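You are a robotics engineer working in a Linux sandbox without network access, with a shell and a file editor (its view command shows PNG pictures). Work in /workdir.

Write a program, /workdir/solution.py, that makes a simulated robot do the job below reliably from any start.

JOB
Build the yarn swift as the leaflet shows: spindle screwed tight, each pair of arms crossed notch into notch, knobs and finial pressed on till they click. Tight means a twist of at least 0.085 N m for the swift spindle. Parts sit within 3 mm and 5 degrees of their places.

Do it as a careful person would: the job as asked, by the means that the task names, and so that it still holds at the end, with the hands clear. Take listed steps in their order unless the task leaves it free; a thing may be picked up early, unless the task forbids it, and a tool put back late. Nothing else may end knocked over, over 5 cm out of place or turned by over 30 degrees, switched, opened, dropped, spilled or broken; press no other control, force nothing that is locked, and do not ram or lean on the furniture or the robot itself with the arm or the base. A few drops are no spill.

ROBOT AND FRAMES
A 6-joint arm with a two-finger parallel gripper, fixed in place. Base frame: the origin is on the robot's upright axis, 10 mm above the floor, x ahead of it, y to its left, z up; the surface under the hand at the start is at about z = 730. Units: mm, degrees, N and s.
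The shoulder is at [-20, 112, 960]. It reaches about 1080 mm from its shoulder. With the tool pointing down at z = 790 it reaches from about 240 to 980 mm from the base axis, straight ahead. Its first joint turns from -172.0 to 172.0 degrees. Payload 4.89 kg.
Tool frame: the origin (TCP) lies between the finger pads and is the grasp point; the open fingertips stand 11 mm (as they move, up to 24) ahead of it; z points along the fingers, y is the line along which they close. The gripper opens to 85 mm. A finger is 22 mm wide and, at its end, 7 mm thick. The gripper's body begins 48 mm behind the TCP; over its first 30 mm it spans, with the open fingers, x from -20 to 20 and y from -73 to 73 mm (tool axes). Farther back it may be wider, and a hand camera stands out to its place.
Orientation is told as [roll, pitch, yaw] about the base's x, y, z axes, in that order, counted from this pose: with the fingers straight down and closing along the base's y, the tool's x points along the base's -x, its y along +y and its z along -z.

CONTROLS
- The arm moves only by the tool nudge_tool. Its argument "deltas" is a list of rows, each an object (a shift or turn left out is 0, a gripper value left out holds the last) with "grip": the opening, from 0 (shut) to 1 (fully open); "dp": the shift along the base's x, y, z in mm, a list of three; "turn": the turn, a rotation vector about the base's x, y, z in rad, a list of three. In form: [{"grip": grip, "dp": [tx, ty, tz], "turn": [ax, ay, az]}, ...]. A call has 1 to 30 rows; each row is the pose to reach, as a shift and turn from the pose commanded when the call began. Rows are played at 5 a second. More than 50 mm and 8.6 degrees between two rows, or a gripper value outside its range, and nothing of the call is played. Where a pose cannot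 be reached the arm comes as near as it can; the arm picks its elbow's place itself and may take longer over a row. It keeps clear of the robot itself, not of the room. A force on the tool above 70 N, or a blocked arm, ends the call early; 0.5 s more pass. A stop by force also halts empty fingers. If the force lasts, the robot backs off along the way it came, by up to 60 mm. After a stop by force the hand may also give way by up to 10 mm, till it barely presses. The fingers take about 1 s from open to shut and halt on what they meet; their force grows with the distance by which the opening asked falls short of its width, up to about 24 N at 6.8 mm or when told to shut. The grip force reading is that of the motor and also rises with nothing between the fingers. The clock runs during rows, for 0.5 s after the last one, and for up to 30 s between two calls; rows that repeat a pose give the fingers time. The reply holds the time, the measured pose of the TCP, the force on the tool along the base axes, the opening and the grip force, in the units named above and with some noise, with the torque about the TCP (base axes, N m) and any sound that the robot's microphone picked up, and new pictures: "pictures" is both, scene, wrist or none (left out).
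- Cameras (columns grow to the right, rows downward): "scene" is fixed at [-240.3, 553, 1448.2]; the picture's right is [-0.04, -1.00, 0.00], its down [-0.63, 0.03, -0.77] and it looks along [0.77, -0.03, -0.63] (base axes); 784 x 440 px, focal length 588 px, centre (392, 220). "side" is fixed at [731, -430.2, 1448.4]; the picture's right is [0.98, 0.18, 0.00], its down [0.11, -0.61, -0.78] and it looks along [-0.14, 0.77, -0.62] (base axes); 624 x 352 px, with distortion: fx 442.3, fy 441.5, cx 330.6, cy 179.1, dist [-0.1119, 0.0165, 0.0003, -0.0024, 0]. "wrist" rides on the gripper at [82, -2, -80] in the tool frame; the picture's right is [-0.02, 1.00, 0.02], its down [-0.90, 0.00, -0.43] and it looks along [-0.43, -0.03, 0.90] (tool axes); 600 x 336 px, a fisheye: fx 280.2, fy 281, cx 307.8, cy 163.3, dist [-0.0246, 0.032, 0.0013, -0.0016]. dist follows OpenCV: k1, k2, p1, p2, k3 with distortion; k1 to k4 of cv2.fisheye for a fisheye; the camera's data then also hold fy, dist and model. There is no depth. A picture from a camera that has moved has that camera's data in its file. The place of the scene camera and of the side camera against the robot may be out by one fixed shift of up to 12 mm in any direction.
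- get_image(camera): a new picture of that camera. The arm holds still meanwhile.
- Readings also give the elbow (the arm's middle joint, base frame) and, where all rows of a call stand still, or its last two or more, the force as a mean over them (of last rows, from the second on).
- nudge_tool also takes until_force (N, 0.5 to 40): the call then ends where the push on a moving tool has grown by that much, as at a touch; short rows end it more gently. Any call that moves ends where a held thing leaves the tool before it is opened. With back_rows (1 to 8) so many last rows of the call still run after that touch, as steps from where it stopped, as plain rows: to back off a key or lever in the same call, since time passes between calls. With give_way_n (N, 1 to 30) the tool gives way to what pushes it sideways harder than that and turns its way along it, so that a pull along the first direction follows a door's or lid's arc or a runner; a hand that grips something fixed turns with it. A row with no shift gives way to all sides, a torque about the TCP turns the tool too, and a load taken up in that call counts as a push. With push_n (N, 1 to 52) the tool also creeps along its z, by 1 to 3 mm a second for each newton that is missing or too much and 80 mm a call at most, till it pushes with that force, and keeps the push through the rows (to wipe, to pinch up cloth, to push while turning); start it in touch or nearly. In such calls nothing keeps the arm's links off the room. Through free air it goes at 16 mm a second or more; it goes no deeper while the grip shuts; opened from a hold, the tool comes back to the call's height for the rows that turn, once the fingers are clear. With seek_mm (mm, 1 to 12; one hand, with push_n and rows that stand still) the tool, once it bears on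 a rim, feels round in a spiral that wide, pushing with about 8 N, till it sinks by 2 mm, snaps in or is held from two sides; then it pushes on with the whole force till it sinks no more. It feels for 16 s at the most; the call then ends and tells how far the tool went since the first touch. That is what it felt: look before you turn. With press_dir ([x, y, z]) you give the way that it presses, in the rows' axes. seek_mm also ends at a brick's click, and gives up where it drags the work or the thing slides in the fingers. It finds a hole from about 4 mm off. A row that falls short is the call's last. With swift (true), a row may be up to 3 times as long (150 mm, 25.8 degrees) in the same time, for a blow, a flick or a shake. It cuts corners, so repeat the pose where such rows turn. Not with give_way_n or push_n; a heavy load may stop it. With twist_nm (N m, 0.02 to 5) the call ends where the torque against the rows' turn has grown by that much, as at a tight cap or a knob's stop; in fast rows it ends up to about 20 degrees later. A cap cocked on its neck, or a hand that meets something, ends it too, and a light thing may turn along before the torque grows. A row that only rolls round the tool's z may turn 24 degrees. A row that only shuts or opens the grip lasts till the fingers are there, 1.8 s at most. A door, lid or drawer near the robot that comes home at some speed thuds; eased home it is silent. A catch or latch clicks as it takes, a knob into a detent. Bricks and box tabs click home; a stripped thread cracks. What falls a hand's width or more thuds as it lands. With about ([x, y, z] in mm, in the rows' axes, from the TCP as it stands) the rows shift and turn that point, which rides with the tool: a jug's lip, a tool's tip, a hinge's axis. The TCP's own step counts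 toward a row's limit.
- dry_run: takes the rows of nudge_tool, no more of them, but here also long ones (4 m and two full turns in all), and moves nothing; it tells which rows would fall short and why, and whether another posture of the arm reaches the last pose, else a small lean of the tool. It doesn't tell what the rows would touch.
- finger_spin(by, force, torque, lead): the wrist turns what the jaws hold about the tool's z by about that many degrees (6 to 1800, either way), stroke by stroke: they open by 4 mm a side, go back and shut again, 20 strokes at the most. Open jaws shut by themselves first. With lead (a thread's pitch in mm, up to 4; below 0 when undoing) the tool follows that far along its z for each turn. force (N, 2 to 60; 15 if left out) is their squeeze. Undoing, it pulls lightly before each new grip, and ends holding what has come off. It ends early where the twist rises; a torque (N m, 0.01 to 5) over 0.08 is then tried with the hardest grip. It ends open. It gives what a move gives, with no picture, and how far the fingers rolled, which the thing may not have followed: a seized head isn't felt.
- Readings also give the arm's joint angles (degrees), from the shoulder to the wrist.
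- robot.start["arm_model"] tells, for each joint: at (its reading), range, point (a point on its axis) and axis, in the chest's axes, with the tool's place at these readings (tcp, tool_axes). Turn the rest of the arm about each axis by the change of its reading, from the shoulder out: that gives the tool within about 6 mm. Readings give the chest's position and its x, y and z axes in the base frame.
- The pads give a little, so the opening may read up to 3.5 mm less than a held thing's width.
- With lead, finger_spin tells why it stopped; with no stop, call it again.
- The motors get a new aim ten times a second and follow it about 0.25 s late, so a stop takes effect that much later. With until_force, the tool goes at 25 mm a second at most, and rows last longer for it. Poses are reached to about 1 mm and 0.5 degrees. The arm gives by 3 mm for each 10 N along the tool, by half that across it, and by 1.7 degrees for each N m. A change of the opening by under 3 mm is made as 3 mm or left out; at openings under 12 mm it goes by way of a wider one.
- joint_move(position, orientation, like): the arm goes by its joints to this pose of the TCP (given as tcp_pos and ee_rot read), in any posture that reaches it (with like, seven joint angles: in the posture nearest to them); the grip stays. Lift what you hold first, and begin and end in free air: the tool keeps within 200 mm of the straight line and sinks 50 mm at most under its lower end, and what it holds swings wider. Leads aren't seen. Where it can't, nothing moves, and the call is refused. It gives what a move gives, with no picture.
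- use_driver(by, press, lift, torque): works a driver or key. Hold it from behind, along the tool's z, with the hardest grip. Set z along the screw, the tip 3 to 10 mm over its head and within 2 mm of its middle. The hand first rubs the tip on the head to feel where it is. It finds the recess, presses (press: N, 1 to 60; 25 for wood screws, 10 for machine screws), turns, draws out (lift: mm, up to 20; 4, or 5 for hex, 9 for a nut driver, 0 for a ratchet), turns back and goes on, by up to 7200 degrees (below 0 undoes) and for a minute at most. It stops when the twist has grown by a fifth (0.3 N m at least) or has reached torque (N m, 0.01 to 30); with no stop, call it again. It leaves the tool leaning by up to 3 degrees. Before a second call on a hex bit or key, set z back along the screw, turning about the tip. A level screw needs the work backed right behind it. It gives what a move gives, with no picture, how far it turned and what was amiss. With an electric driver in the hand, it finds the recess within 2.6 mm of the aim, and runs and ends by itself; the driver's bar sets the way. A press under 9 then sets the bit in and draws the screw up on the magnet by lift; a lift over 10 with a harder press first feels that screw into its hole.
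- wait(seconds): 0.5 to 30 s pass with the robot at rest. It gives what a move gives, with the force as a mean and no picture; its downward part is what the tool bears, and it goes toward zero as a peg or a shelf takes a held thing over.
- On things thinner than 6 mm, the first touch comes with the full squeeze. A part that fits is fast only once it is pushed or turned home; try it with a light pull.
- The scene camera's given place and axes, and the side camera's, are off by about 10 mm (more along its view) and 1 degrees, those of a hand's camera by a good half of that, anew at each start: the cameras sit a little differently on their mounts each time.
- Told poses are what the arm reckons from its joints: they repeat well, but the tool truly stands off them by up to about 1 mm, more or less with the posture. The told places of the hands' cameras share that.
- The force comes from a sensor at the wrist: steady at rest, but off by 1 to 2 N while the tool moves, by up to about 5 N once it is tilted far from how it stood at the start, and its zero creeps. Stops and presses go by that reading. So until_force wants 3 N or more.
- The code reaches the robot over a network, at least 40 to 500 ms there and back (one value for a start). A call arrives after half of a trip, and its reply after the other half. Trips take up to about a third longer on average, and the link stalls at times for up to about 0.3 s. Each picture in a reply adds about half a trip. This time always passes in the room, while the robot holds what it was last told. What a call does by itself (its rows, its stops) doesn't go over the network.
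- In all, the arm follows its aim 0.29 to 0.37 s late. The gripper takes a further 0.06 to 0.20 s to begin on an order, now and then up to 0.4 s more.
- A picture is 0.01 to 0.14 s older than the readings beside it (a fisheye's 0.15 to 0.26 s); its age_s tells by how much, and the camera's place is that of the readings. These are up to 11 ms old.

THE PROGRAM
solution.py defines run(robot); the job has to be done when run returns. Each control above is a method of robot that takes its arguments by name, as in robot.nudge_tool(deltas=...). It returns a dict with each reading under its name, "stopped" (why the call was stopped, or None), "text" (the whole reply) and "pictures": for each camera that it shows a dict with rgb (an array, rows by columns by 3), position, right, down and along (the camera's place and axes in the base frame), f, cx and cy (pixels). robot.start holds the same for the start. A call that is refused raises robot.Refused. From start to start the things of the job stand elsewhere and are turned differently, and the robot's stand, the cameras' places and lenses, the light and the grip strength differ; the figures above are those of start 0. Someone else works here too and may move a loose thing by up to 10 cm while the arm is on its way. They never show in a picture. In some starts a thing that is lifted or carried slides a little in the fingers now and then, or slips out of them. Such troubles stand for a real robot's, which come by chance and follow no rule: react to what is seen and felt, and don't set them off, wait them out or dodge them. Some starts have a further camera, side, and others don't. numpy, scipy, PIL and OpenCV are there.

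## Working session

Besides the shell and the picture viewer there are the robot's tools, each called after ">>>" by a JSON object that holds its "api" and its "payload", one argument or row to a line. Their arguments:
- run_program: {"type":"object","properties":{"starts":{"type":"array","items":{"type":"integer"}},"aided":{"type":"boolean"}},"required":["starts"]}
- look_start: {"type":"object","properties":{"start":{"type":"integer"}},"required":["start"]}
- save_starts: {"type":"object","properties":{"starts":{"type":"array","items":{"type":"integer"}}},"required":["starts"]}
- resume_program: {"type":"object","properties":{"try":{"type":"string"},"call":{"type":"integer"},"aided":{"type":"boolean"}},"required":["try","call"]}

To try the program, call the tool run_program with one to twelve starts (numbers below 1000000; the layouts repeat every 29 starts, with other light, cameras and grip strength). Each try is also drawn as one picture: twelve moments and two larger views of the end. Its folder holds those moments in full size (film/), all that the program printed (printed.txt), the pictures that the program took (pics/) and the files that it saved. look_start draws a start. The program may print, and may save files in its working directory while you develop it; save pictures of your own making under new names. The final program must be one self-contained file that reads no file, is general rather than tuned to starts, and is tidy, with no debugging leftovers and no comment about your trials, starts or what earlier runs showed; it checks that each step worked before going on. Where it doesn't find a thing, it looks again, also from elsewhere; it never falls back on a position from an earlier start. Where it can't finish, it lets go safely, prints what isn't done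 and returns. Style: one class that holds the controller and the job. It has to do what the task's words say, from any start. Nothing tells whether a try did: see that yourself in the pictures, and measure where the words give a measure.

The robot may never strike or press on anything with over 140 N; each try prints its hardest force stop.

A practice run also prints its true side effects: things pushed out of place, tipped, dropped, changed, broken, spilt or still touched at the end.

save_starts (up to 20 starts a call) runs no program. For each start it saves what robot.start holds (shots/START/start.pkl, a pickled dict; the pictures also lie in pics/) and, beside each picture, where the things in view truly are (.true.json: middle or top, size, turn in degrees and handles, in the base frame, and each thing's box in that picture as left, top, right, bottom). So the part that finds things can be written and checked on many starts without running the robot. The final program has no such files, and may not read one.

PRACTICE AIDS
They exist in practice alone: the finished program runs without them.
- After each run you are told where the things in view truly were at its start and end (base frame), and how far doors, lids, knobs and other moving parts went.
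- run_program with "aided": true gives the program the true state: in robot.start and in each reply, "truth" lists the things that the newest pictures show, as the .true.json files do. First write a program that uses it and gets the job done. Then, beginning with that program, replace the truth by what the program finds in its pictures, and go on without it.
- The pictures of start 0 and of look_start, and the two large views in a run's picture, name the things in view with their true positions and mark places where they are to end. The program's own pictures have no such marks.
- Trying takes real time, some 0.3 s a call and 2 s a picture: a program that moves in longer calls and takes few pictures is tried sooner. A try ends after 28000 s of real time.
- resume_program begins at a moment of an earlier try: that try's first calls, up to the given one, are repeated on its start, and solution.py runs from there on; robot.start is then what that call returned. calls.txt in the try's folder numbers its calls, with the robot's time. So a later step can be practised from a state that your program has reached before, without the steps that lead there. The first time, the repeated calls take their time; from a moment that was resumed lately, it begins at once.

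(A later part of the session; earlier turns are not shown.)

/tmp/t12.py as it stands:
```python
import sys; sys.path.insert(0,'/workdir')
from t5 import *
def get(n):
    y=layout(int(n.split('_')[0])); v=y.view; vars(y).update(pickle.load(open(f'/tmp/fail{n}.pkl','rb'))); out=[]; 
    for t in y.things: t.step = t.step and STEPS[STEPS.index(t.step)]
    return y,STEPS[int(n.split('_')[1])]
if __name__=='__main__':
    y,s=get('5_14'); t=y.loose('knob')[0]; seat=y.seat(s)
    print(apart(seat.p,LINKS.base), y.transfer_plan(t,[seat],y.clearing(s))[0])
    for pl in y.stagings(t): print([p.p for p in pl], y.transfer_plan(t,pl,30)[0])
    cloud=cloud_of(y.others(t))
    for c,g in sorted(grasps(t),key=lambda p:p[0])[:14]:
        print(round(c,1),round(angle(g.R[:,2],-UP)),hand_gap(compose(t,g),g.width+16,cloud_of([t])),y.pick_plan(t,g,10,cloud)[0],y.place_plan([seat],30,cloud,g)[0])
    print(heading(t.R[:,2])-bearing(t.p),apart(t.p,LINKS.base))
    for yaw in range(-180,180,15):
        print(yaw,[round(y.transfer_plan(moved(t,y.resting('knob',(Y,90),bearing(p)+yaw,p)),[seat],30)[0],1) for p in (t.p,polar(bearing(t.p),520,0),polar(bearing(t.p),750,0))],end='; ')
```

```bash
cd /workdir && cat src/i_job.py
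```

```text
    # Where the parts belong.

    def nominal(self, step, cross_yaw):
        """A step's part at its place on an ideal swift."""
        axes = turn(UP, cross_yaw + 90 * step.quarter)
        out = ARM.reach * (step.kind in ("stave", "knob"))
        place = Record(kind=step.kind, name=next(self.names), step=step, scale=self.scale, R=axes,
                       p=self.axis() + self.scale * (step.seat * UP + out * axes[:, 0]))
        notch_down = step.kind == "arm" and step.quarter
        return spun(place, turn(axes[:, 0], 180), middle(place)) if notch_down else place

    def seat(self, step):
        """A step's part at its place on the swift as it stands."""
        place = self.nominal(step, self.cross_yaw)
        if step.kind == "stave":
            marks = [hole for arm in self.built("arm") for hole in holes(arm)]
        else:
            marks = [world(stave, bounds("stave")[1] * UP) for stave in self.built("stave")]

        def nearest(point):
            return min(marks, key=lambda mark: apart(mark, point))

        if step.kind in ("stave", "knob"):
            return shifted(place, (nearest(place.p) - place.p) * [1, 1, 0])
        if step.kind == "arm" and marks:
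            a, b = map(nearest, holes(place))
            place = spun(place, turn(UP, heading(a - b) - heading(place.R[:, 0])), place.p)
            return shifted(place, np.clip((a + b) / 2 - place.p, -0.5, 0.5) * [1, 1, 0])
        return place

    def clearing(self, step):
        """The height over its seat at which a step's part is clear of the swift."""
        return (step.entry - step.seat) * self.scale + 20

    def choose_cross_yaw(self):
        """Turns the cross so that the hand gets at its ends, and at the parts that lie near it."""
        foot = self.foot()
        queue = sorted(self.others(foot), key=lambda thing: apart(middle(thing), foot.p))
        around = cloud_of([thing for thing in queue if thing.kind != "spindle"])

        def judge(yaw):
            seats = [self.nominal(step, yaw) for step in STEPS]
            cost = 0
            for count, seat in enumerate(seats):
                if seat.kind == "arm":
                    cost += max(0, 30 - gap_to(seat, around)) ** 2 / 40
                if seat.kind in ("stave", "knob"):
                    cloud = cloud_of(self.all_of("leaflet") + self.all_of("stave") + seats[:count])
                    judge_grasp = partial(self.place_plan, [seat], self.clearing(seat.step), cloud)
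                    cost += min(12, cheapest(grasps(seat), judge_grasp)[0])
                earlier = sum(other.kind == seat.kind for other in seats[:count])
                for thing in [t for t in queue if t.kind == seat.kind][earlier:earlier + 1]:
                    if count > 2 and apart(middle(thing), foot.p) < 260:
                        cost += min(12, self.transfer_plan(thing, more=seats[:count])[0])
            return cost, yaw

        return cheapest([(0, bearing(foot.p) + yaw) for yaw in range(-45, 45, 9)], judge)[1]

    # Handling parts.

    def lift_for(self, thing):
        """How far a thing has to go straight up to come free."""
        for step in STEPS:
            if step.kind == thing.kind and self.built("spindle") and apart(middle(thing), self.axis()) < 10:
                return max(10, self.table + step.entry * self.scale - lowest(thing))
        return 25 if thing.kind == "stave" else 10

    def cost_later(self, thing):
        """The cost of taking a thing once the whole cage stands."""
        return self.transfer_plan(thing, more=[self.nominal(step, self.cross_yaw) for step in STEPS
                                               if not self.part_of(step)])[0]

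    def measure(self, thing):
        """A loose thing as a fresh look shows it, as a list; empty if it is gone or lies another way."""
        self.review(thing, 210)
        return [seen for seen in self.loose(thing.kind) if seen.name == thing.name and seen.R[2] @ thing.R[2] > 0.7]

    def choose(self, place):
        """A loose part for a place, freshly measured; first one that will be harder to take later."""
        def cost(thing):
            wrong_way = (thing.kind == "arm") * (1 - thing.R[2] @ place.R[2])
            return (30 * wrong_way + min(30, 2 * self.transfer_plan(thing)[0]) - min(10, self.cost_later(thing))
                    + apart(middle(thing), place.p) / 150)

        for _ in range(4):
            if self.missing(place.kind) and min(map(cost, self.loose(place.kind)), default=50) >= 20:
                self.hunt(place.kind)
            for thing in self.measure(min(self.loose(place.kind), key=cost)):
                return thing
        raise Setback(f"the {place.kind} is not where it was seen")

    def make_room(self):
        """Moves those small parts to free spots which the cage would shut in."""
        for thing in self.loose("knob") + self.loose("collar") + self.loose("finial"):
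            later = self.cost_later(thing)
            if later > 3.5 and self.transfer_plan(thing)[0] < min(later - 2, 6 + len(self.built()) / 2):
                for seen in self.measure(thing):
                    self.stage(seen, self.staging_plan(seen)[1])

    def fetch(self, place, rise):
        """Takes a part in a grasp that fits its place; sets it down anew where that helps."""
        for _ in range(5):
            thing = self.choose(place)
            direct = self.transfer_plan(thing, [place], rise)
            if thing.kind == "spindle" and not upright(thing):
                direct = NOTHING
            staged = self.staging_plan(thing) if direct[0] > 5 else NOTHING
            if direct[0] < staged[0] + 2.5:
                return self.pick(direct[1])
            self.stage(thing, staged[1])
        raise Setback(f"no grasp suits the {place.kind}")

    def stage(self, thing, plan):
        """Moves a thing to a handier spot; if there is no plan for that, the cage first makes way."""
        outward = middle(thing) - self.axis()
        shaded = not plan and self.built("stave") and np.linalg.norm(outward) < 260
        if shaded:
            self.turn_cage(wrap(heading(outward) + (45, 30, 60)[self.setbacks % 3] - self.cross_yaw, 90))
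            plan = self.staging_plan(thing)[1]
        if plan:
            self.pick(plan)
            self.set_down([plan.place])
        else:
            self.shove(thing)
        if shaded:
            self.turn_cage(wrap(self.roomy_yaw - self.cross_yaw, 90))

    def staging_plan(self, thing):
        """A plan to move a thing to a free spot, upright if that can be done."""
        for places in self.stagings(thing):
            found = self.transfer_plan(thing, places, 30)
            if found[1]:
                return found
        return NOTHING

    def stagings(self, thing):
        """Lists of free places for a thing, the more useful way of resting first.

        An arm that lies on its side is let go aslant, so that it drops on the face that it needs.
        """
        if thing.kind == "arm":
            roll = 90 * round(heading(thing.R[2, :0:-1]) / 90)
            notches_up = sum(arm.R[2, 2] > 0.7 for arm in self.all_of("arm"))
            if roll % 180:
                roll *= 0.5 if notches_up < 2 else 1.5
            ways = [((X, roll), range(0, 360 if roll % 180 else 180, 30))]
        else:
            ways = [((X, 0), [0])] * (thing.kind != "stave")
            ways += [(rest, (70, -85)) for rest in RESTS[thing.kind] if rest[0] is Y]
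        spots = self.free_spots(thing)[:9:4]
        for rest, yaws in ways:
            yield [moved(thing, self.resting(thing.kind, rest, bearing(spot) + yaw, spot))
                   for spot in spots for yaw in yaws]

    def shove(self, thing):
        """Pushes a thing that the fingers can't get round toward free room."""
        path = self.shove_plan(thing)
        if path is None:
            raise Setback(f"the hand can't get at the {thing.kind}")
        above, start, end, _ = path
        self.travel(above, 0.0)
        self.play(straight(above, start, 5) + straight(start, end, 5), touch=8)
        self.note(shifted(thing, (self.tool.p - start.p) * [0.85, 0.85, 0]))
        self.glide(shifted(self.aim, above.p - start.p))

    def close_on(self, plan):
        """Shuts the fingers on a thing, and returns it as it was last seen."""
        self.travel(plan.hover, plan.opening)
        thing = self.fit(plan.thing, [self.snap()], (6, 4, 3, 2), (1, 1, 0.2, 0.1, 0.1, 1))
        if refuted(thing):
            raise Setback(f"the {thing.kind} is no longer where it was seen")
        thing = thing if certain(thing) else plan.thing
        tool = compose(thing, plan.grasp)
        lifted = shifted(tool, (plan.lifted.p - tool.p) * UP)
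        touched = self.play(straight(self.aim, lifted, 5) + straight(lifted, tool, 3) + [tool], touch=6)
        if touched and self.tool.p[2] > tool.p[2] + 2.5:
            raise Setback(f"the fingers met something over the {thing.kind}")
        if touched:
            self.rise(1.5)
        self.grip(0)
        if abs(self.opening - plan.grasp.width) > 3:
            raise Setback(f"the fingers closed to {self.opening} mm on the {thing.kind}")
        return thing

    def pick(self, plan):
        thing = self.close_on(plan)
        self.held = centred(moved(thing, compose(inverse(self.tool), thing)))
        self.held.width = plan.grasp.width
        self.things = self.others(thing)
        lifted = shifted(self.aim, (plan.lifted.p - self.aim.p) * UP)
        self.play(straight(self.aim, lifted, 5) + straight(lifted, plan.hover, 15))
        self.check_hold()

    def carry(self, places, rise):
        """Brings the held thing to a height over one of its places, and returns that place."""
        for _ in range(3):
            grasp = moved(self.held, inverse(self.held))
            place = self.place_plan(places, rise, cloud_of(self.things), grasp)[1]
            if place is None:
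                raise Setback(f"the {self.held.kind} can't be set down as it is held")
            self.travel(self.tool_for(shifted(place, rise * UP)))
            if not self.has_slid():
                break
        return place

    def has_slid(self):
        """Looks at the held thing, and corrects its pose if it has moved in the fingers."""
        def support(fitted):
            change = np.linalg.norm(middle(fitted) - middle(thing)) + angle(fitted.R[:, 2], thing.R[:, 2])
            return fitted.score * min(fitted.shown, stayed.shown) - 0.25 * change

        views, thing = [self.snap()], self.in_hand()
        across, pads = self.tool.R[:, 1], self.tool.p + 16 * self.tool.R[:, 2]
        frame = np.c_[unit(cross(across, UP)), across, cross(unit(cross(across, UP)), across)]
        stayed = self.fit(thing, views, (2, 2), (0.2, 0.2, 0.2, 0.2, 0.2, 0.2), frame)
        pivot, swing_range = (middle(thing), 56) if extent(thing) < 45 else (pads, 24)
        starts = [shifted(spun(thing, turn(across, degrees), pivot), -down * UP)
                  for degrees in range(-swing_range, swing_range + 1, 4) for down in range(0, 16, 3)]
        best = max((self.fit(start, views, (6, 4, 3, 2), (0.7, 0.3, 2, 0.3, 2, 0.3), frame) for start in starts),
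                   key=support)
        self.log("inhand", thing.kind, stayed.score, stayed.shown, best.score, best.shown, (middle(best) - middle(thing)) @ frame, np.degrees(twist_of(best.R @ thing.R.T) @ across))
        if best.score < max(stayed.score + 0.15, 0.5):
            return False
        self.held = centred(moved(self.held, compose(inverse(self.tool), best)))
        return True

    def descend(self, place, beyond=1.0):
        """Lowers the held thing toward a place till it touches, and returns its height over that place."""
        step = 3 if self.in_hand().p[2] > place.p[2] + 30 else 1.5
        touch = 4 if self.held.kind in ("arm", "stave", "knob") else 7
        self.glide(self.tool_for(shifted(place, -beyond * UP)), step, touch)
        self.check_hold()
        self.log("descend", self.in_hand().p - place.p, self.force)
        return self.in_hand().p[2] - place.p[2]

    def rub(self):
        """Slides the held thing to and fro under a light push, so that it finds its way in."""
        self.play([shifted(self.aim, [2.2 * np.sin(1.1 * row), 2.2 * np.sin(0.8 * row), -1.5])
                   for row in range(29)] + [self.aim])
        self.log("rubbed", self.tool.p - self.aim.p, self.force)

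    def lower(self, place, within=3.0):
        """Lowers the held thing on to a place, feeling about where it catches. True if it got there."""
        height = self.in_hand().p[2] - place.p[2] - 11
        for count, radius in enumerate((0, 1.2, 1.2, 2.5, 2.5, 3.5)):
            tried = shifted(place, turn(UP, 150 * count) @ X * radius)
            self.glide(self.tool_for(shifted(tried, (height + 3) * UP)), 5)
            before, height = np.inf, self.descend(tried)
            while within <= height < before - 2:
                self.rub()
                before, height = height, self.descend(tried)
            if height < within:
                return True
        return False

    def let_go(self, place, rise):
        """Opens the fingers and lifts them off a thing that is now at a place."""
        thing, height = moved(place, self.in_hand()), self.in_hand().p[2] - place.p[2]
        self.grip(self.held.width + RELEASE)
        self.held = None
        self.note(thing if height > 3 and place.step else place)
        self.rise(max(rise - height, 10), 15)

    def set_down(self, places):
        place = self.carry(places, 30 + 10 * (self.held.kind == "stave"))
        self.descend(place, 10)
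        self.let_go(place, 30)

    def put_aside(self):
        """Sets the held thing down on a free spot of the table; at worst just as it hangs in the hand."""
        grasp = moved(self.held, inverse(self.held))
        for places in self.stagings(self.in_hand()):
            if self.place_plan(places, 40, cloud_of(self.things), grasp)[1]:
                return self.set_down(places)
        hanging = [self.in_hand(pose(spot, tool_axes(bearing(spot)))) for spot in self.free_spots(self.in_hand())]
        self.set_down([shifted(thing, (1 - self.headroom(self.tool_for(thing), grasp.width, self.held)) * UP)
                       for thing in hanging[:9]])

    def screw(self, spindle, bottom):
        """Turns the spindle between the fingers tight; back first, if it jams with the tool still high."""
        for count in range(9):
            stopped = self.read(self.robot.finger_spin(by=1800, force=20, torque=THREAD.torque, lead=THREAD.lead))
            tight, height = "rose to the torque" in str(stopped), self.tool.p[2] - bottom
            self.log("spin", height, stopped)
            if tight and height > THREAD.length - 3 and count < 3:
                self.read(self.robot.finger_spin(by=-200, force=24, lead=-THREAD.lead))
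            elif tight or height < -8:
                break
        self.aim = self.tool
        self.grip(45)
        self.rise(60)
        if tight:
            self.fast.add(spindle.name)

    def tighten(self, spindle):
        plan = self.transfer_plan(spindle)[1]
        if plan:
            self.close_on(plan)
            self.screw(spindle, self.tool.p[2])
        if spindle.name not in self.fast:
            raise Setback("the spindle did not come tight")

    def hover_over(self, thing, height, opening):
        """Goes over a part of the swift, and returns the pose with the fingertips at a height on it."""
        tool = fingertips_at(thing.p + height * self.scale * UP)[1]
        if tool is None:
            raise Setback(f"the hand can't get at the {thing.kind}")
        self.travel(shifted(tool, 35 * UP), opening)
        self.gauge([self.snap()])
        seen = self.part_of(thing.step)
        if apart(seen.p, thing.p) > 20 or all(refuted(self.rate(arm, [self.view])) for arm in self.built("arm")):
            raise Setback("the swift is no longer where it was seen")
        tool = shifted(tool, (seen.p - thing.p) * [1, 1, 0])
        self.glide(shifted(tool, (bounds(thing.kind)[1, 2] - height + 8) * UP), 5)
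        return tool

    def press(self, thing):
        """Presses on a part with the shut fingertips, in small steps, till it clicks."""
        tool = self.hover_over(thing, bounds(thing.kind)[1, 2], 0.0)
        rest, self.sounds = self.force[2], []
        self.glide(shifted(tool, -PRESS.sink * UP), 1.5, touch=4)
        while not self.sounds and self.force[2] < rest + PRESS.force and self.tool.p[2] > tool.p[2] - PRESS.sink:
            self.rise(-1.6)
            self.log("press", tool.p[2] - self.tool.p[2], self.force[2] - rest, self.sounds)
        firm = self.force[2] >= rest + PRESS.force
        self.play(straight(self.aim, tool, 2) + straight(tool, shifted(tool, 25 * UP), 8))
        if "pop" in self.sounds:
            self.fast -= {knob.name for knob in self.built("knob") if apart(knob.p, thing.p) > 200}
        if self.sounds != ["snap"] and not (firm and self.setbacks):
            raise Setback(f"the {thing.kind} did not click home")
        self.fast.add(thing.name)

    def part_of(self, step):
        return next((thing for thing in self.things if thing.step is step), None)

    def sighting(self, step):
        """Looks at a step's place, and returns the best fit of its part there or a little higher."""
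        views = self.review(self.seat(step), 190)
        seat = self.seat(step)
        thing = self.part_of(step) or seat
        starts = [thing] + [shifted(moved(thing, seat), height * UP) for height in (0, 4.5, 9, 14, 18)]
        return best_of(self.fit(start, views, (5, 4, 3, 2), (1.5, 1.5, 3, 2, 2, 2)) for start in starts)

    def confirm(self, step):
        """Checks by eye that a step's part sits at its place; if not, it counts as loose again."""
        seen, seat = self.sighting(step), self.seat(step)
        off, tilt = np.linalg.norm(middle(seen) - middle(seat)), wrap(angle(seen.R[:, 2], seat.R[:, 2]), 180)
        self.log("confirm", seen.score, seen.shown, middle(seen) - middle(seat), tilt)
        if not refuted(seen) and off < 3 + 1.5 * (step.kind in ("knob", "finial")) and abs(tilt) < 5:
            return
        self.things = self.others(seen)
        if certain(seen):
            seen.step = None
            self.note(seen)
        raise Setback(f"the {step.kind} is not at its place")

    def build(self, step):
        """Does one step of the leaflet. A part that has slipped out may have dropped on to its place."""
        if step.kind == "spindle" and not self.part_of(step):
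            self.review(self.foot(), 170)
        if (self.setbacks or step.kind in ("stave", "knob")) and not self.part_of(step):
            seen = self.sighting(step)
            self.log("sighting", seen.score, seen.shown)
            if self.missing(step.kind) and certain(seen) and seen.score > 0.62:
                self.note(seen)
        if not self.part_of(step):
            if not self.held and self.setbacks < 4 and len(self.built("arm")) < 4:
                self.make_room()
            if not self.held:
                self.fetch(self.seat(step), self.clearing(step))
            self.mount_part(step)
        self.confirm(step)
        part = self.part_of(step)
        if step.kind == "spindle" and part.name not in self.fast:
            self.tighten(part)
        if step.kind == "finial":
            self.press(part)

    def mount_part(self, step):
        rise = self.clearing(step)
        seat = self.carry([self.seat(step)], rise)
        if refuted(self.fit(self.foot(), [self.view], (3, 2), SEATED)):
            raise Setback("the foot is no longer where it was seen")
        if step.kind == "spindle":
            if not self.lower(shifted(seat, THREAD.length * self.scale * UP), 2):
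                raise Setback("the spindle did not go on to the stud")
            bottom, self.held = self.tool_for(seat).p[2], None
            self.note(seat)
            return self.screw(seat, bottom)
        if not self.lower(seat) and self.in_hand().p[2] - seat.p[2] > rise - 27:
            raise Setback(f"the {step.kind} did not go on")
        self.let_go(seat, rise)
```

```bash
cd /workdir && cat src/j_prop.py src/k_run.py debug.py; cat lg.sh ed.py
```

```text
    # Pressing the knobs on. The cage rocks on its spindle under a push, so that the upper arm pries
    # knobs off; each end is therefore turned over a prop of rack, collar and finial first.

    def stacked(self, kind):
        """The part of a kind that stands on the rack, as a list."""
        return [thing for thing in self.loose(kind) for spot in self.racked(kind)
                if upright(thing) and np.linalg.norm(middle(thing) - middle(spot)) < 8]

    def slide_plan(self, rack, goals):
        """The best way to take the rack and to slide it to one of the (cost, pose) goals."""
        riders = {thing.name for thing in self.stacked("collar") + self.stacked("finial")}
        cloud = cloud_of([thing for thing in self.others(rack) if thing.name not in riders])

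        def judge_goal(grasp, goal):
            path = straight(rack, goal, 12)
            gaps = [gap_to(moved(rack, at), cloud) for at in [rack] + path]
            if min(gaps) < min(6, gaps[0] - 1, max(gaps[-1] - 1, 0)):
                return NOTHING
            poses = [compose(at, grasp) for at in path + straight(goal, shifted(goal, 60 * UP), 20)]
            return max(map(strain, poses)) + 3 * self.tightness(poses, 70, cloud), goal

        def judge(grasp):
            cost, plan = self.pick_plan(rack, grasp, 10, cloud_of(self.others(rack)))
            if plan:
                on_rack = compose(inverse(rack), compose(plan.thing, grasp))
                further, plan.place = cheapest(goals, partial(judge_goal, on_rack))
                cost += further
            return cost, plan

        return cheapest(grasps(rack), judge)[1]

    def drag(self, poses, follow):
        """Takes what the fingers hold through poses and lets go; follow is told where that began."""
        start = self.tool
        try:
            blocked = self.play([shifted(to, 1.5 * UP) for to in [self.aim] + poses] + poses[-1:] * 2, touch=10)
        finally:
            follow(start)
        self.grip(self.opening + RELEASE + 2)
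        self.rise(35)
        if blocked:
            raise Setback("something stood in the way")

    def slide_rack(self, goals):
        """Slides the rack over the table, with what is stacked on it."""
        def follow(start):
            rotation = turn(UP, heading(self.tool.R[:, 1]) - heading(start.R[:, 1]))
            for thing in load:
                self.note(shifted(spun(thing, rotation, start.p), (self.tool.p - start.p) * [1, 1, 0]))

        rack = self.the("rack")
        load, plan = [rack] + self.stacked("collar") + self.stacked("finial"), self.slide_plan(rack, goals)
        if plan is None:
            raise Setback("the rack has no free way")
        self.close_on(plan)
        grasp = compose(inverse(rack), self.aim)
        self.drag([compose(at, grasp) for at in straight(rack, plan.place, 5)], follow)

    def turn_cage(self, degrees):
        """Turns the cage by the knob, or the stave's tip, that stays nearest to the robot."""
        def follow(start):
            self.spin_swift(wrap(heading(self.tool.p - axis) - heading(start.p - axis)))

        def carried(point, by):
            return axis + turn(UP, by) @ (point - axis)

        if abs(degrees) < 3:
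            return
        axis, goal = self.axis(), self.cross_yaw + degrees
        handle = min(self.built("stave") + self.built("knob"),
                     key=lambda part: apart(carried(part.p, degrees / 2), LINKS.base) - part.p[2] / 10)
        tool = self.hover_over(handle, 5 if handle.kind == "knob" else 136, 36.0)
        if self.glide(tool, 3, touch=6):
            raise Setback(f"the fingers met something over the {handle.kind}")
        self.grip(0)
        turns = np.linspace(0, goal - self.cross_yaw, 3 + int(abs(degrees) / 3.5))
        self.drag([pose(carried(tool.p, by), tool.R) for by in turns], follow)

    def stack_prop(self):
        """Stands the collar on an end of the rack, and the finial on the collar."""
        self.return_rack()
        self.choose(self.the("rack"))
        if not self.stacked("collar"):
            spots = sorted(self.racked("collar"), key=lambda spot: apart(spot.p, self.axis()))
            self.transfer(spots[self.setbacks // 3 % 2])
        collar = self.choose(self.the("collar"))
        if not self.stacked("collar"):
            raise Setback("the collar does not lie on the rack")
        spot = self.racked("finial")[0]
        self.transfer(shifted(spot, (collar.p - spot.p) * [1, 1, 0]))

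    def transfer(self, place):
        self.fetch(place, 30)
        self.set_down([place])

    def set_prop(self):
        """Brings the prop under the path of the lower arms' ends, and returns its heading from the axis."""
        for _ in range(4):
            tip = self.choose(self.the("finial")).p if self.stacked("finial") else None
            if not self.stacked("finial"):
                self.stack_prop()
                continue
            rack, axis, goals = self.the("rack"), self.axis(), []
            self.log("prop", apart(tip, axis) / self.scale, (tip[2] - self.table) / self.scale)
            if abs(apart(tip, axis) - PROP_REACH * self.scale) < 4:
                return heading(tip - axis)
            for toward in range(0, 360, 12):
                target = axis + turn(UP, toward) @ X * PROP_REACH * self.scale
                reach = fingertips_at(target + 240 * self.scale * UP)[0]
                for slant in range(-72, 73, 12):
                    degrees = wrap(toward + slant - heading(rack.p - tip))
                    goal = shifted(spun(rack, turn(UP, degrees), tip), (target - tip) * [1, 1, 0])
                    if self.inset(goal.p) > RACK.half:
                        goals.append((reach + apart(goal.p, rack.p) / 200 + abs(degrees) / 120, goal))
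            self.rack_home = self.rack_home or rack
            self.slide_rack(goals)
        raise Setback("the prop does not stand under the arms")

    def press_knobs(self):
        def lag(knob):
            return wrap(toward - heading(knob.p - self.axis()))

        if self.held:
            self.put_aside()
        if self.setbacks:
            self.review(self.built("spindle")[0], 260)
        toward = self.set_prop()
        for _ in range(14):
            slack = [knob for knob in self.built("knob") if knob.name not in self.fast]
            if not slack:
                return self.turn_cage(wrap(self.roomy_yaw - self.cross_yaw, 90))
            knob = min(slack, key=lambda thing: abs(lag(thing)))
            if abs(lag(knob)) > 3:
                self.turn_cage(np.clip(lag(knob), -100, 100))
            else:
                self.press(knob)
        raise Setback("the cage does not turn to the prop")

    def return_rack(self):
        for _ in range(4):
            rack = self.rack_home and self.choose(self.rack_home)
            if not rack:
                return
            home = max(twins(self.rack_home), key=lambda twin: twin.R[:, 0] @ rack.R[:, 0])
            if apart(rack.p, home.p) < 8 and angle(rack.R[:, 0], home.R[:, 0]) < 5:
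                self.rack_home = None
                return
            self.slide_rack([(0, home)])
        raise Setback("the rack is not back at its place")

    def clear_prop(self):
        """Slides the rack back to where it stood, and takes the finial off the collar."""
        if self.held:
            self.put_aside()
        self.return_rack()
        if self.stacked("finial"):
            finial = self.choose(self.the("finial"))
            self.stage(finial, self.staging_plan(finial)[1])

    # The job as a whole.

    def recover(self):
        """Lifts the hand clear after a setback; after a second one it also frees the fingers."""
        lost = self.held if self.held and self.opening < self.held.width / 2 else None
        if lost or not self.held:
            self.held = None
            self.grip(self.opening + 8)
        self.glide(shifted(self.aim, 30 * UP), 5, touch=15)
        if lost:
            self.look_round(self.resting(lost.kind, RESTS[lost.kind][0], 0, self.tool.p))
        elif self.held and self.setbacks > 1:
            self.put_aside()

    def withdraw(self):
        self.travel(pose(polar(self.facing, 450, self.table + 420), tool_axes(self.facing)))

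    def persist(self, action):
        """Does something, again after each setback. True if it was done."""
        for self.setbacks in range(8):
            try:
                if self.setbacks:
                    self.recover()
                action()
                return True
            except (Setback, self.robot.Refused) as setback:
                print(f"Setback: {setback}.")
        return False

    def run(self):
        left = [(step.label, partial(self.build, step)) for step in STEPS]
        left[-2:-2] = [("knobs pressed on", self.press_knobs), ("prop cleared away", self.clear_prop)]
        if self.persist(self.explore):
            self.cross_yaw = self.roomy_yaw = self.choose_cross_yaw()
            while left and self.persist(left[0][1]):
                left.pop(0)
        if left:
            self.persist(self.clear_prop)
        self.persist(self.withdraw)
        undone = [part.step.label for part in self.built("spindle") if part.name not in self.fast]
        undone += [label for label, _ in left]
        print("Not done: " + ", ".join(undone) if undone else "The swift is built.")


def run(robot):
    YarnSwift(robot).run()


# ---- development only ----
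import pickle, time, traceback, sys
np.set_printoptions(suppress=True, precision=2, linewidth=200)
def _log(self, *a):
    _print('[%d]' % self.calls, *[np.round(v, 2) if isinstance(v, (float, np.ndarray, np.floating)) else v for v in a], file=_OUT, flush=True)
_OUT = open('log.txt', 'w'); _print = print
def print(*a): _print(*a); _log(YarnSwift, 'PRINT', *a)
YarnSwift.log = _log; YarnSwift.calls = 0; YarnSwift.now = 0
class _Spy:
    def __init__(s, r):
        s.r = r; s.start = dict(r.start); s.Refused = r.Refused; s.truth = r.start.get('truth')
        if RESUME: s.start['pictures'] = dict(scene=dict(position=[0, 0, 1400], along=[.7, 0, -.7]))
    def __getattr__(s, n):
        def f(**k):
            if YarnSwift.calls > LIMIT: raise KeyError('call limit')
            o = getattr(s.r, n)(**k); YarnSwift.calls += 1; YarnSwift.now = o.get('time', YarnSwift.now)
            if o.get('heard') or (o['stopped'] and 'as was asked' not in o['stopped']): _log(YarnSwift, '!!', n, o.get('heard'), o['stopped'] or '')
            if o.get('truth'): s.truth = o['truth']
            return o
        return f
def _wrap(name, before=None, after=None):
    f = getattr(YarnSwift, name)
    def g(self, *a, **k):
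        if before: before(self, *a)
        r = f(self, *a, **k)
        if after: after(self, r, *a)
        return r
    setattr(YarnSwift, name, g)
_LOG = []; _STATES = {}; LIMIT = 1100
def _state(self): return pickle.dumps({k: v for k, v in vars(self).items() if k not in ('robot', 'view', 'names') and not callable(v)})
def _snapped(self, v):
    c = dict(v.lens); c.pop('rgb')
    _LOG.append(dict(c=c, call=self.calls, truth=self.robot.truth, state=_state(self)))
def _begin(self, step):
    _STATES[self.calls] = _state(self); self.log('=== STEP', STEPS.index(step), step.label, 'cpu', round(time.process_time()))
def _desc(t): return '%s(%d,%d,%.1f)%.2f' % (t.kind[:3], *middle(t), getattr(t, 'score', 0))
def _mark(name):
    def f(self):
        _STATES[self.calls] = _state(self); self.log('=== STEP', name, 'cpu', round(time.process_time()))
    _wrap(name, before=f)
_mark('press_knobs'); _mark('clear_prop')
_wrap('snap', after=_snapped); _wrap('build', before=_begin)
_wrap('explore', after=lambda s, r: s.log('scale %.4f' % s.scale, s.table, s.mount.p, np.degrees(twist_of(s.mount.R)), 'missing', [k for k in RESTS if s.missing(k)], 'foot', s.foot().p, round(apart(s.foot().p, LINKS.base)), ' '.join('%s%.2f' % (t.kind[:2], t.score) for t in s.things)))
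_wrap('close_on', before=lambda s, p: s.log('pick', _desc(p.thing), 'lean', round(lean(p.hover)), 'grasp', p.grasp.p, 'gap', (p.opening - p.grasp.width) / 2))
_wrap('hunt', before=lambda s, k: s.log('HUNT', k))
_wrap('look_closer', before=lambda s, d: any(map(s.missing, RESTS)) and s.log('closer', [k for k in RESTS if s.missing(k)], [_desc(t) for t in d if s.missing(t.kind)][:4]))
def _upd0(s, *a): s._names = {t.name: t for t in s.things}
def _upd1(s, r, *a):
    now = {t.name: t for t in s.things}; old = vars(s).pop('_names', now)
    gone = [_desc(t) for n, t in old.items() if n not in now]; new = [_desc(t) for n, t in now.items() if n not in old or np.linalg.norm(middle(t) - middle(old[n])) > 2.5]
    if gone or new: s.log('UPDATE gone', gone, 'new', new)
_wrap('update', _upd0, _upd1)
def _slid(s, r):
    t = s.in_hand(); c = [q for q in s.robot.truth or [] if t.kind in q['name'].split()[-1] and np.linalg.norm(q['centre'] - middle(t)) < 60]
    if c: s.log('  TRUE', r, c[0]['centre'] - middle(t), c[0]['tilt'], round(angle(t.R[:, 2], UP)))
    elif r: s.log('  SLID')
_wrap('has_slid', after=_slid)
def _gauged(s, r, *a):
    c = [q for q in s.robot.truth or [] if 'spindle' in q['name']]
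    if c and s.built(): s.log('  axis err', s.axis()[:2] - c[0]['centre'][:2], s.axis()[2] - s.table)
_wrap('gauge', after=_gauged)
DROPS = {}; ONLY_EXPLORE = 0
_travel = YarnSwift.travel; _picks = {}; _rng = np.random.default_rng()
def _picked(s, r, p):
    k = p.thing.kind; _picks[k] = _picks.get(k, 0) + 1; _picks['drop'] = _picks[k] in DROPS.get(k, ())
_wrap('pick', after=_picked)
def _clumsy(self, to, opening=None):
    if self.held and _picks.pop('drop', 0):
        st = self.route(to, self.opening); poses = [q for a, b in zip(st, st[1:]) for q in curve(a, b, 30, 7)]
        self.play(poses[:_rng.integers(3, 9)]); self.grip(self.opening + 12)
        try: self.grip(0)
        except Setback: pass
        raise Setback('PRACTICE DROP of the %s at %s' % (self.held.kind, self.tool.p))
    return _travel(self, to, opening)
YarnSwift.travel = _clumsy
def run(robot):
    y = YarnSwift(_Spy(robot))
    try:
        if RESUME:
            vars(y).update(pickle.loads(RESUME)); y.names = itertools.count(10 ** 6); YarnSwift.calls = RESUME_CALL
            for t in y.things: t.step = t.step and STEPS[STEPS.index(t.step)]
            if not isinstance(y.fast, set): y.fast = {t.name for t in y.built('spindle')}
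            y.sounds = []; y.roomy_yaw = y.roomy_yaw or y.cross_yaw
            y.snap(); y.explore = lambda: None; y.choose_cross_yaw = lambda: y.cross_yaw
            done = [t.step for t in y.things]; b = y.build; y.build = lambda s: s in done or b(s)
            if len(y.fast) >= 5: y.press_knobs = lambda: None
        if ONLY_EXPLORE:
            y.persist(y.explore); y.cross_yaw = y.roomy_yaw = y.choose_cross_yaw(); _STATES[y.calls] = _state(y); y.snap()
        else: y.run()
    except Exception:
        print(traceback.format_exc()[-900:])
    pickle.dump((_LOG, _STATES), open('log.pkl', 'wb'))
grep -v -E "STEP|descend|inhand|confirm|sighting|\] press|\] spin|axis err" runs/$1/log.txt | sed 's/; the commanded pose is now the measured one//' | cut -c1-${2:-170}
def _p(f): return '/workdir/'+(f if '.' in f else 'src/'+f+'.py')
def sub(f,a,b):
    f=_p(f); s=open(f).read(); assert s.count(a)==1,(f,a,s.count(a)); open(f,'w').write(s.replace(a,b))
def cut(f,a,b,new):
    f=_p(f); s=open(f).read(); i=s.index(a); j=s.index(b,i) if b else len(s); open(f,'w').write(s[:i]+new+s[j:])
```

```bash
cd /workdir && cat t12.py; cat t5.py; cat t6.py; cat t7.py; cat t15.py; cat t10.py
```

```text
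from t6 import *
import collections
D=pickle.load(open('runs/028_start86/dry.pkl','rb'))
print(collections.Counter(re.sub(r'[-\d.,]+ ?','',t)[:130] for P,t in D).most_common(8))
F=[];Yb=[]
for P,t in D:
    m=re.search(r'would fall short: row ([\d, ]+)',t); bad=[int(x) for x in m.group(1).replace(',',' ').split()] if m else []
    if 'REFUSED' in t or 1 in bad: continue
    for i,p in enumerate(P):
        if bad and i+1>bad[0]: break
        a=posture(p); cam=p.p+p.R@[85,0,-90]
        F.append([*p.p,*cam,*a.limbs[0][0],a.roll,a.pan,a.slack,lean(p)]); Yb.append(i+1 in bad)
F=np.array(F);Yb=np.array(Yb); print(len(F),Yb.sum(),(Yb&(F[:,11]>-.05)).sum())
def plot(x,y,n):
    im=np.full((450,520,3),255,np.uint8); x0,y0=np.floor(x.min()/100)*100,np.floor(y.min()/100)*100
    for g in range(0,800,100):
        cv2.line(im,(int(g*.7),0),(int(g*.7),450),(220,)*3); cv2.line(im,(0,449-int(g*.7)),(520,449-int(g*.7)),(220,)*3)
        cv2.putText(im,'%d'%(x0+g),(int(g*.7),445),0,.35,(0,0,0)); cv2.putText(im,'%d'%(y0+g),(0,435-int(g*.7)+10),0,.35,(0,0,0))
    for m,c,s in ((~Yb,(0,160,0),1),(Yb,(0,0,255),3)):
        for a,b in zip(x[m],y[m]): cv2.circle(im,(int((a-x0)*.7),449-int((b-y0)*.7)),s,c,-1)
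    cv2.putText(im,n,(200,15),0,.6,(0,0,0)); return im
cv2.imwrite('/tmp/a.png',np.hstack([np.vstack([plot(np.hypot(F[:,3*k],F[:,3*k+1]),F[:,3*k+2],n),plot(F[:,3*k],F[:,3*k+1],n)]) for k,n in enumerate(('tcp','cam','centre'))]))
# offline planning rehearsal (no physics, perfect vision)
from t7 import *
def ghost(y,out):
    y.log=lambda *a:0; y.sounds=[]; y.rack_home=None; y.setbacks=0
    if not isinstance(getattr(y,'fast',None),set): y.fast=set()
    y.force=np.zeros(3); y.robot=Record(Refused=KeyError)
    cam=compose(inverse(y.view.tool),y.view)
    def play(poses,opening=None,touch=None):
        y.aim=y.tool=poses[-1]
        if opening is not None: y.opening=opening or y.width
        return False
    def snap():
        v=moved(y.view,compose(y.tool,cam)); v.tool=y.tool; y.view=v; return v
    def rate(t,*a):
        t=moved(t,t); t.score=.8; t.shown=100; return t
    co=y.close_on
    def close_on(p):
        y.width=p.grasp.width
        out.append('%s:%d/%d%s'%(p.thing.kind[:2],lean(p.hover),lean(compose(getattr(p,'place',p.thing),p.grasp)),'' if p.opening-p.grasp.width>17 else 'g%.0f'%((p.opening-p.grasp.width)/2)))
        t=co(p); y.width=0; return t
    def press(t):
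        q=y.hover_over(t,bounds(t.kind)[1,2],0.); out.append('P%d'%lean(q)); y.fast.add(t.name); y.rise(25)
    def descend(place,beyond=1): y.glide(y.tool_for(place)); return 0
    def screw(s,b): y.fast.add(s.name); y.grip(45); y.rise(60)
    sr=y.slide_rack
    def slide_rack(g):
        a=y.the('rack'); sr(g); b=y.the('rack'); out.append('slid%d/%d'%(apart(a.p,b.p),angle(a.R[:,0],b.R[:,0])))
    dr=y.drag
    def drag(poses,follow):
        worst=max(map(strain,poses))
        if worst>1.2: out.append('strain%.1f'%worst)
        dr(poses,follow)
    sh=y.shove
    def shove(t): out.append('SHOVE'); sh(t)
    y.width=0
    vars(y).update(play=play,snap=snap,rate=rate,fit=rate,update=lambda*a:0,gauge=lambda*a:0,settle=lambda*a:0,has_slid=lambda:False,close_on=close_on,press=press,descend=descend,screw=screw,slide_rack=slide_rack,drag=drag,shove=shove)
def layout(st):
    if isinstance(st,str):
        L,S=pickle.load(open(f'/workdir/runs/{st}/log.pkl','rb')); c=min(S); y=state(st,c); y.view=views(st,c-3,c)[-1]
        if not os.path.exists(f'/tmp/leaf{st}.pkl'):
            V=views(st,c-51,c); y.setbacks=0; y.things=[t for t in y.things if t.kind!='leaflet']
            for v in V: y.mount_camera(v)
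            pickle.dump(y.find_leaflet(y.table_plan(V),y.facing),open(f'/tmp/leaf{st}.pkl','wb'))
        y.things=[t for t in y.things if t.kind!='leaflet']+[pickle.load(open(f'/tmp/leaf{st}.pkl','rb'))]; y.things[-1].name=-1
        return y
    y=blank(); y.things,y.mount,y.scale,y.table,y.top=pickle.load(open(f'/tmp/all{st}.pkl','rb')); y.calibrated=True; V=load(y,f'009_start{st}'); y.names=itertools.count(10000)
    for t in y.things: t.step=None
    y.facing=bearing(V[2].tool.p); y.view=V[-1]; y.aim=y.tool
    if y.missing('finial'): y.note(y.resting('finial',(Y,90),0,polar(y.facing+35,700,0)))
    return y
if __name__=='__main__':
  for st in sys.argv[1:]:
    y=layout(int(st) if st.isdigit() else st); out=[]; ghost(y,out); t0=time.time()
    y.cross_yaw=y.roomy_yaw=y.choose_cross_yaw(); out.append('r%d yaw %d (%ds)'%(apart(y.foot().p,LINKS.base),y.cross_yaw-bearing(y.foot().p),time.time()-t0))
    try:
        for s in STEPS:
            if s.kind=='collar':
                out.append('|'); y.press_knobs(); y.clear_prop(); out.append('|')
            y.build(s)
        y.withdraw()
    except Setback as e: out.append('FAIL '+str(e)); topview(y,f'/tmp/fail{st}.png')
    print(st,round(time.time()-t0),*out,flush=True)
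from dev import *
np.set_printoptions(suppress=True, precision=2, linewidth=200)
def state(run,call):
    L,S=pickle.load(open(f'/workdir/runs/{run}/log.pkl','rb'))
    y=blank(); vars(y).update(pickle.loads(S[call])); y.names=itertools.count(10**6)
    for t in y.things: t.step = t.step and STEPS[STEPS.index(t.step)]
    y.log=print
    return y
def topview(y,fn,extra=()):
    im=np.full((1000,1000,3),255,np.uint8)
    c=y.foot().p
    def px(p): return np.int32(np.c_[500-(p[:,1]-c[1]),500-(p[:,0]-c[0])])
    cv2.polylines(im,[px(np.c_[y.top,0*y.top[:,0]])],True,(0,0,0))
    for t in list(y.things)+list(extra):
        for u in px(world(t,skin(t.kind))): cv2.circle(im,tuple(map(int,u)),1,(0,0,255) if any(t is e for e in extra) else (200,100,0),-1)
    cv2.imwrite(fn,im)
if __name__=='__main__':
    y=state('021_start5',512)
    for t in y.things: print(t.kind,t.p,bool(t.step))
    rack=y.the('rack'); axis=y.axis(); tip=y.the('finial').p
    print(y.stacked('finial')!=[], y.inset(rack.p))
    goals=[]
    for toward in range(0, 360, 12):
        target = axis + turn(UP, toward) @ X * PROP_REACH * y.scale
        reach = fingertips_at(target + 240 * y.scale * UP)[0]
        for slant in range(-72, 73, 12):
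            degrees = wrap(toward + slant - heading(rack.p - tip))
            goal = shifted(spun(rack, turn(UP, degrees), tip), (target - tip) * [1, 1, 0])
            if y.inset(goal.p) > RACK.half:
                goals.append((reach + apart(goal.p, rack.p) / 200 + abs(degrees) / 120, goal))
    print(len(goals), sorted(g[0] for g in goals)[:5])
    for c,g in sorted(grasps(rack),key=lambda p:p[0])[:30]:
        print(round(c,2),g.p,y.pick_plan(rack,g,10,cloud_of(y.others(rack)))[0])
    topview(y,'/tmp/top.png')
    t0=time.time(); p=y.slide_plan(rack,goals); print(time.time()-t0, p and (p.grasp.p,p.place.p,p.opening))
    topview(y,'/tmp/top.png',[p.place])
from t6 import *
import os
def views(run,c0,c1):
    L,S=pickle.load(open(f'/workdir/runs/{run}/log.pkl','rb'))
    files=sorted(glob.glob(f'/workdir/runs/{run}/pics/*_wrist.png'),key=lambda f:int(os.path.basename(f).split('_')[0]))
    files=files[-len(L):]
    V=[]
    for l,f in zip(L,files):
        if c0<=l['call']<=c1:
            y=blank(); vars(y).update(pickle.loads(l['state'])); y.names=itertools.count(10**6); y.log=print
            for t in y.things: t.step = t.step and next((s for s in STEPS if (s.kind,s.seat,s.quarter)==(t.step.kind,t.step.seat,t.step.quarter)),t.step)
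            c=dict(l['c']); c['rgb']=cv2.imread(f)[:,:,::-1].copy()
            v=y.view_of(c); v.truth=l['truth']; v.call=l['call']; v.y=y; v.file=f; y.view=v; V.append(v)
    return V
if __name__=='__main__':
    V=views(sys.argv[1],int(sys.argv[2]),int(sys.argv[3]))
    print([(v.call,v.file[-13:]) for v in V])
    ims=[]
    for v in V[:6]:
        y=v.y; c=project(v,y.axis()+205*y.scale*UP).round().astype(int)
        im=cv2.copyMakeBorder(v.lens['rgb'][:,:,::-1],60,60,60,60,0)[c[1]:c[1]+120,c[0]:c[0]+120]
        ims.append(cv2.resize(im,None,fx=3.3,fy=3.3,interpolation=cv2.INTER_CUBIC))
    cv2.imwrite('/tmp/a.png',np.vstack([np.hstack(ims[:3]),np.hstack(ims[3:6])]))
    for q in V[-1].truth:
        if 'arm' in q['name'] or 'stave' in q['name'] or 'sleeve' in q['name'] or 'spindle' in q['name']: print({k:q[k] for k in q if k not in ('box','size')})
from t10 import *
import textwrap
def whitening(rgb,floor):
    f=np.log(cv2.GaussianBlur(np.float32(rgb[20:-100,120:-120]),(0,0),0.6)+20)
    d=np.concatenate([(f[2::3,::3]-f[:-2:3,::3]).reshape(-1,3),(f[::3,2::3]-f[::3,:-2:3]).reshape(-1,3)])
    W=np.eye(3)
    for _ in range(4):
        n=np.linalg.norm(d@W,axis=1); k=d[n<=np.quantile(n,.75)]
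        W=np.linalg.inv(np.linalg.cholesky(k.T@k/len(k)*1.4+floor**2*np.eye(3))).T
    return np.float32(W)
SRC=open('/workdir/src/e_vision.py').read()
OLD=YarnSwift.edges
def variant(floor,lo,span):
    if not floor: YarnSwift.edges=staticmethod(OLD); return
    s=textwrap.dedent(SRC[SRC.index('    @staticmethod\n    def edges'):SRC.index('    def others')]).replace('@staticmethod\n','')
    s=s.replace('- 0.015) / 0.05','- %f) / %f'%(lo,span)).replace('sample(view.image,','sample(view.f,')
    s=s.replace('    line = (left + right) / 2\n','    m=(left+right).mean(1,keepdims=True)/2+20; left=left/m@view.W; right=right/m@view.W\n    line = (left + right) / 2\n').replace('line[:, 2:-2, 0].mean(1, keepdims=True) + 30','1')
    d={}; exec(s,globals(),d); YarnSwift.edges=staticmethod(d['edges'])
def prep(V,floor):
    for v in V: v.f=np.float32(v.lens['rgb']); v.W=whitening(v.lens['rgb'],floor)
def dense(y,V,p):
    G=[y.resting('finial',r,yaw,np.array(p)+[dx,dy]) for r in RESTS['finial'] for yaw in (range(0,360,30) if r[0] is Y else [0]) for dx in (-5,0,5) for dy in (-5,0,5)]
    return best_of(y.fit(g,V,(5,4,3,2,2)) for g in G)
if __name__=='__main__':
    C=[('026_start30',53,55,(727,752)),('026_start30',657,659,(727,752)),('024_start17',947,949,(857,322)),('026_start30',608,612,(248,989)),('026_start30',765,769,(826,190)),('024_start21',1266,1337,(120,174))]
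    for var in eval(sys.argv[1]):
        variant(*var); out=[]
        for run,c0,c1,p in C:
            V=views(run,c0,c1); y=V[-1].y; y.things=[t for t in y.things if t.kind!='finial']; V=y.nearest_views(y.resting('finial',(X,0),0,np.array(p)),V,2); prep(V,var[0] or .01)
            t=dense(y,V,p); out.append('%.2f(%.0f,%.0f,%.0f)'%(t.score,*(middle(t)[:2]-p),heading(t.R[:,2])))
        print(var,*out,1/np.linalg.svd(V[0].W)[1]*100,flush=True)
from t7 import *
def crop(y,v,t,n=160,mark=True):
    c=project(v,middle(t)); r=np.linalg.norm(project(v,middle(t)+1.6*extent(t)*v.R[:,0])-c); k=n/2/r
    M=np.array([[k,0,n/2-k*c[0]],[0,k,n/2-k*c[1]]])
    im=cv2.warpAffine(v.lens['rgb'][:,:,::-1].copy(),M,(n,n),flags=cv2.INTER_CUBIC)
    if mark:
        o=y.outline(t,v,y.others(t,v.held))
        for u in (project(v,world(t,o.points))-c)*k+n/2: cv2.circle(im,(int(round(u[0])),int(round(u[1]))),1,(0,255,0),-1)
        q=y.rate(t,[v]); cv2.putText(im,'%d %.2f/%d d%d'%(v.call,q.score,q.shown,np.linalg.norm(v.p-t.p)),(2,12),0,.4,(255,255,255))
    return im
def at(y,V,kind,p):
    y.things=[t for t in y.things if t.kind!=kind]
    G=[y.resting(kind,r,yaw,np.array(p,float)) for r in RESTS[kind] for yaw in (range(0,180,30) if r[0] is Y else [0])]
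    W=y.nearest_views(G[0],V,4)
    return best_of(y.examine(g,W) for g in G),W
if __name__=='__main__':
    rows=[]
    for run,c0,c1,p in (('024_start17',0,60,(857,322)),('024_start17',940,956,(857,322)),('024_start21',993,1014,(203,522)),('024_start17',745,758,(717,115)),('024_start17',130,146,(721,728)),('024_start21',815,826,(274,561))):
        V=views(run,c0,c1); y=V[-1].y
        for v in V: y.mount_camera(v)
        t,W=at(y,V,'finial',p); print(t.score,t.shown,y.colour(t,W),middle(t)); W=(W*4)[:4]
        rows.append(np.hstack([crop(y,v,t,mark=m) for v in W for m in (True,False)]))
    cv2.imwrite('/tmp/a.png',np.vstack(rows))
```

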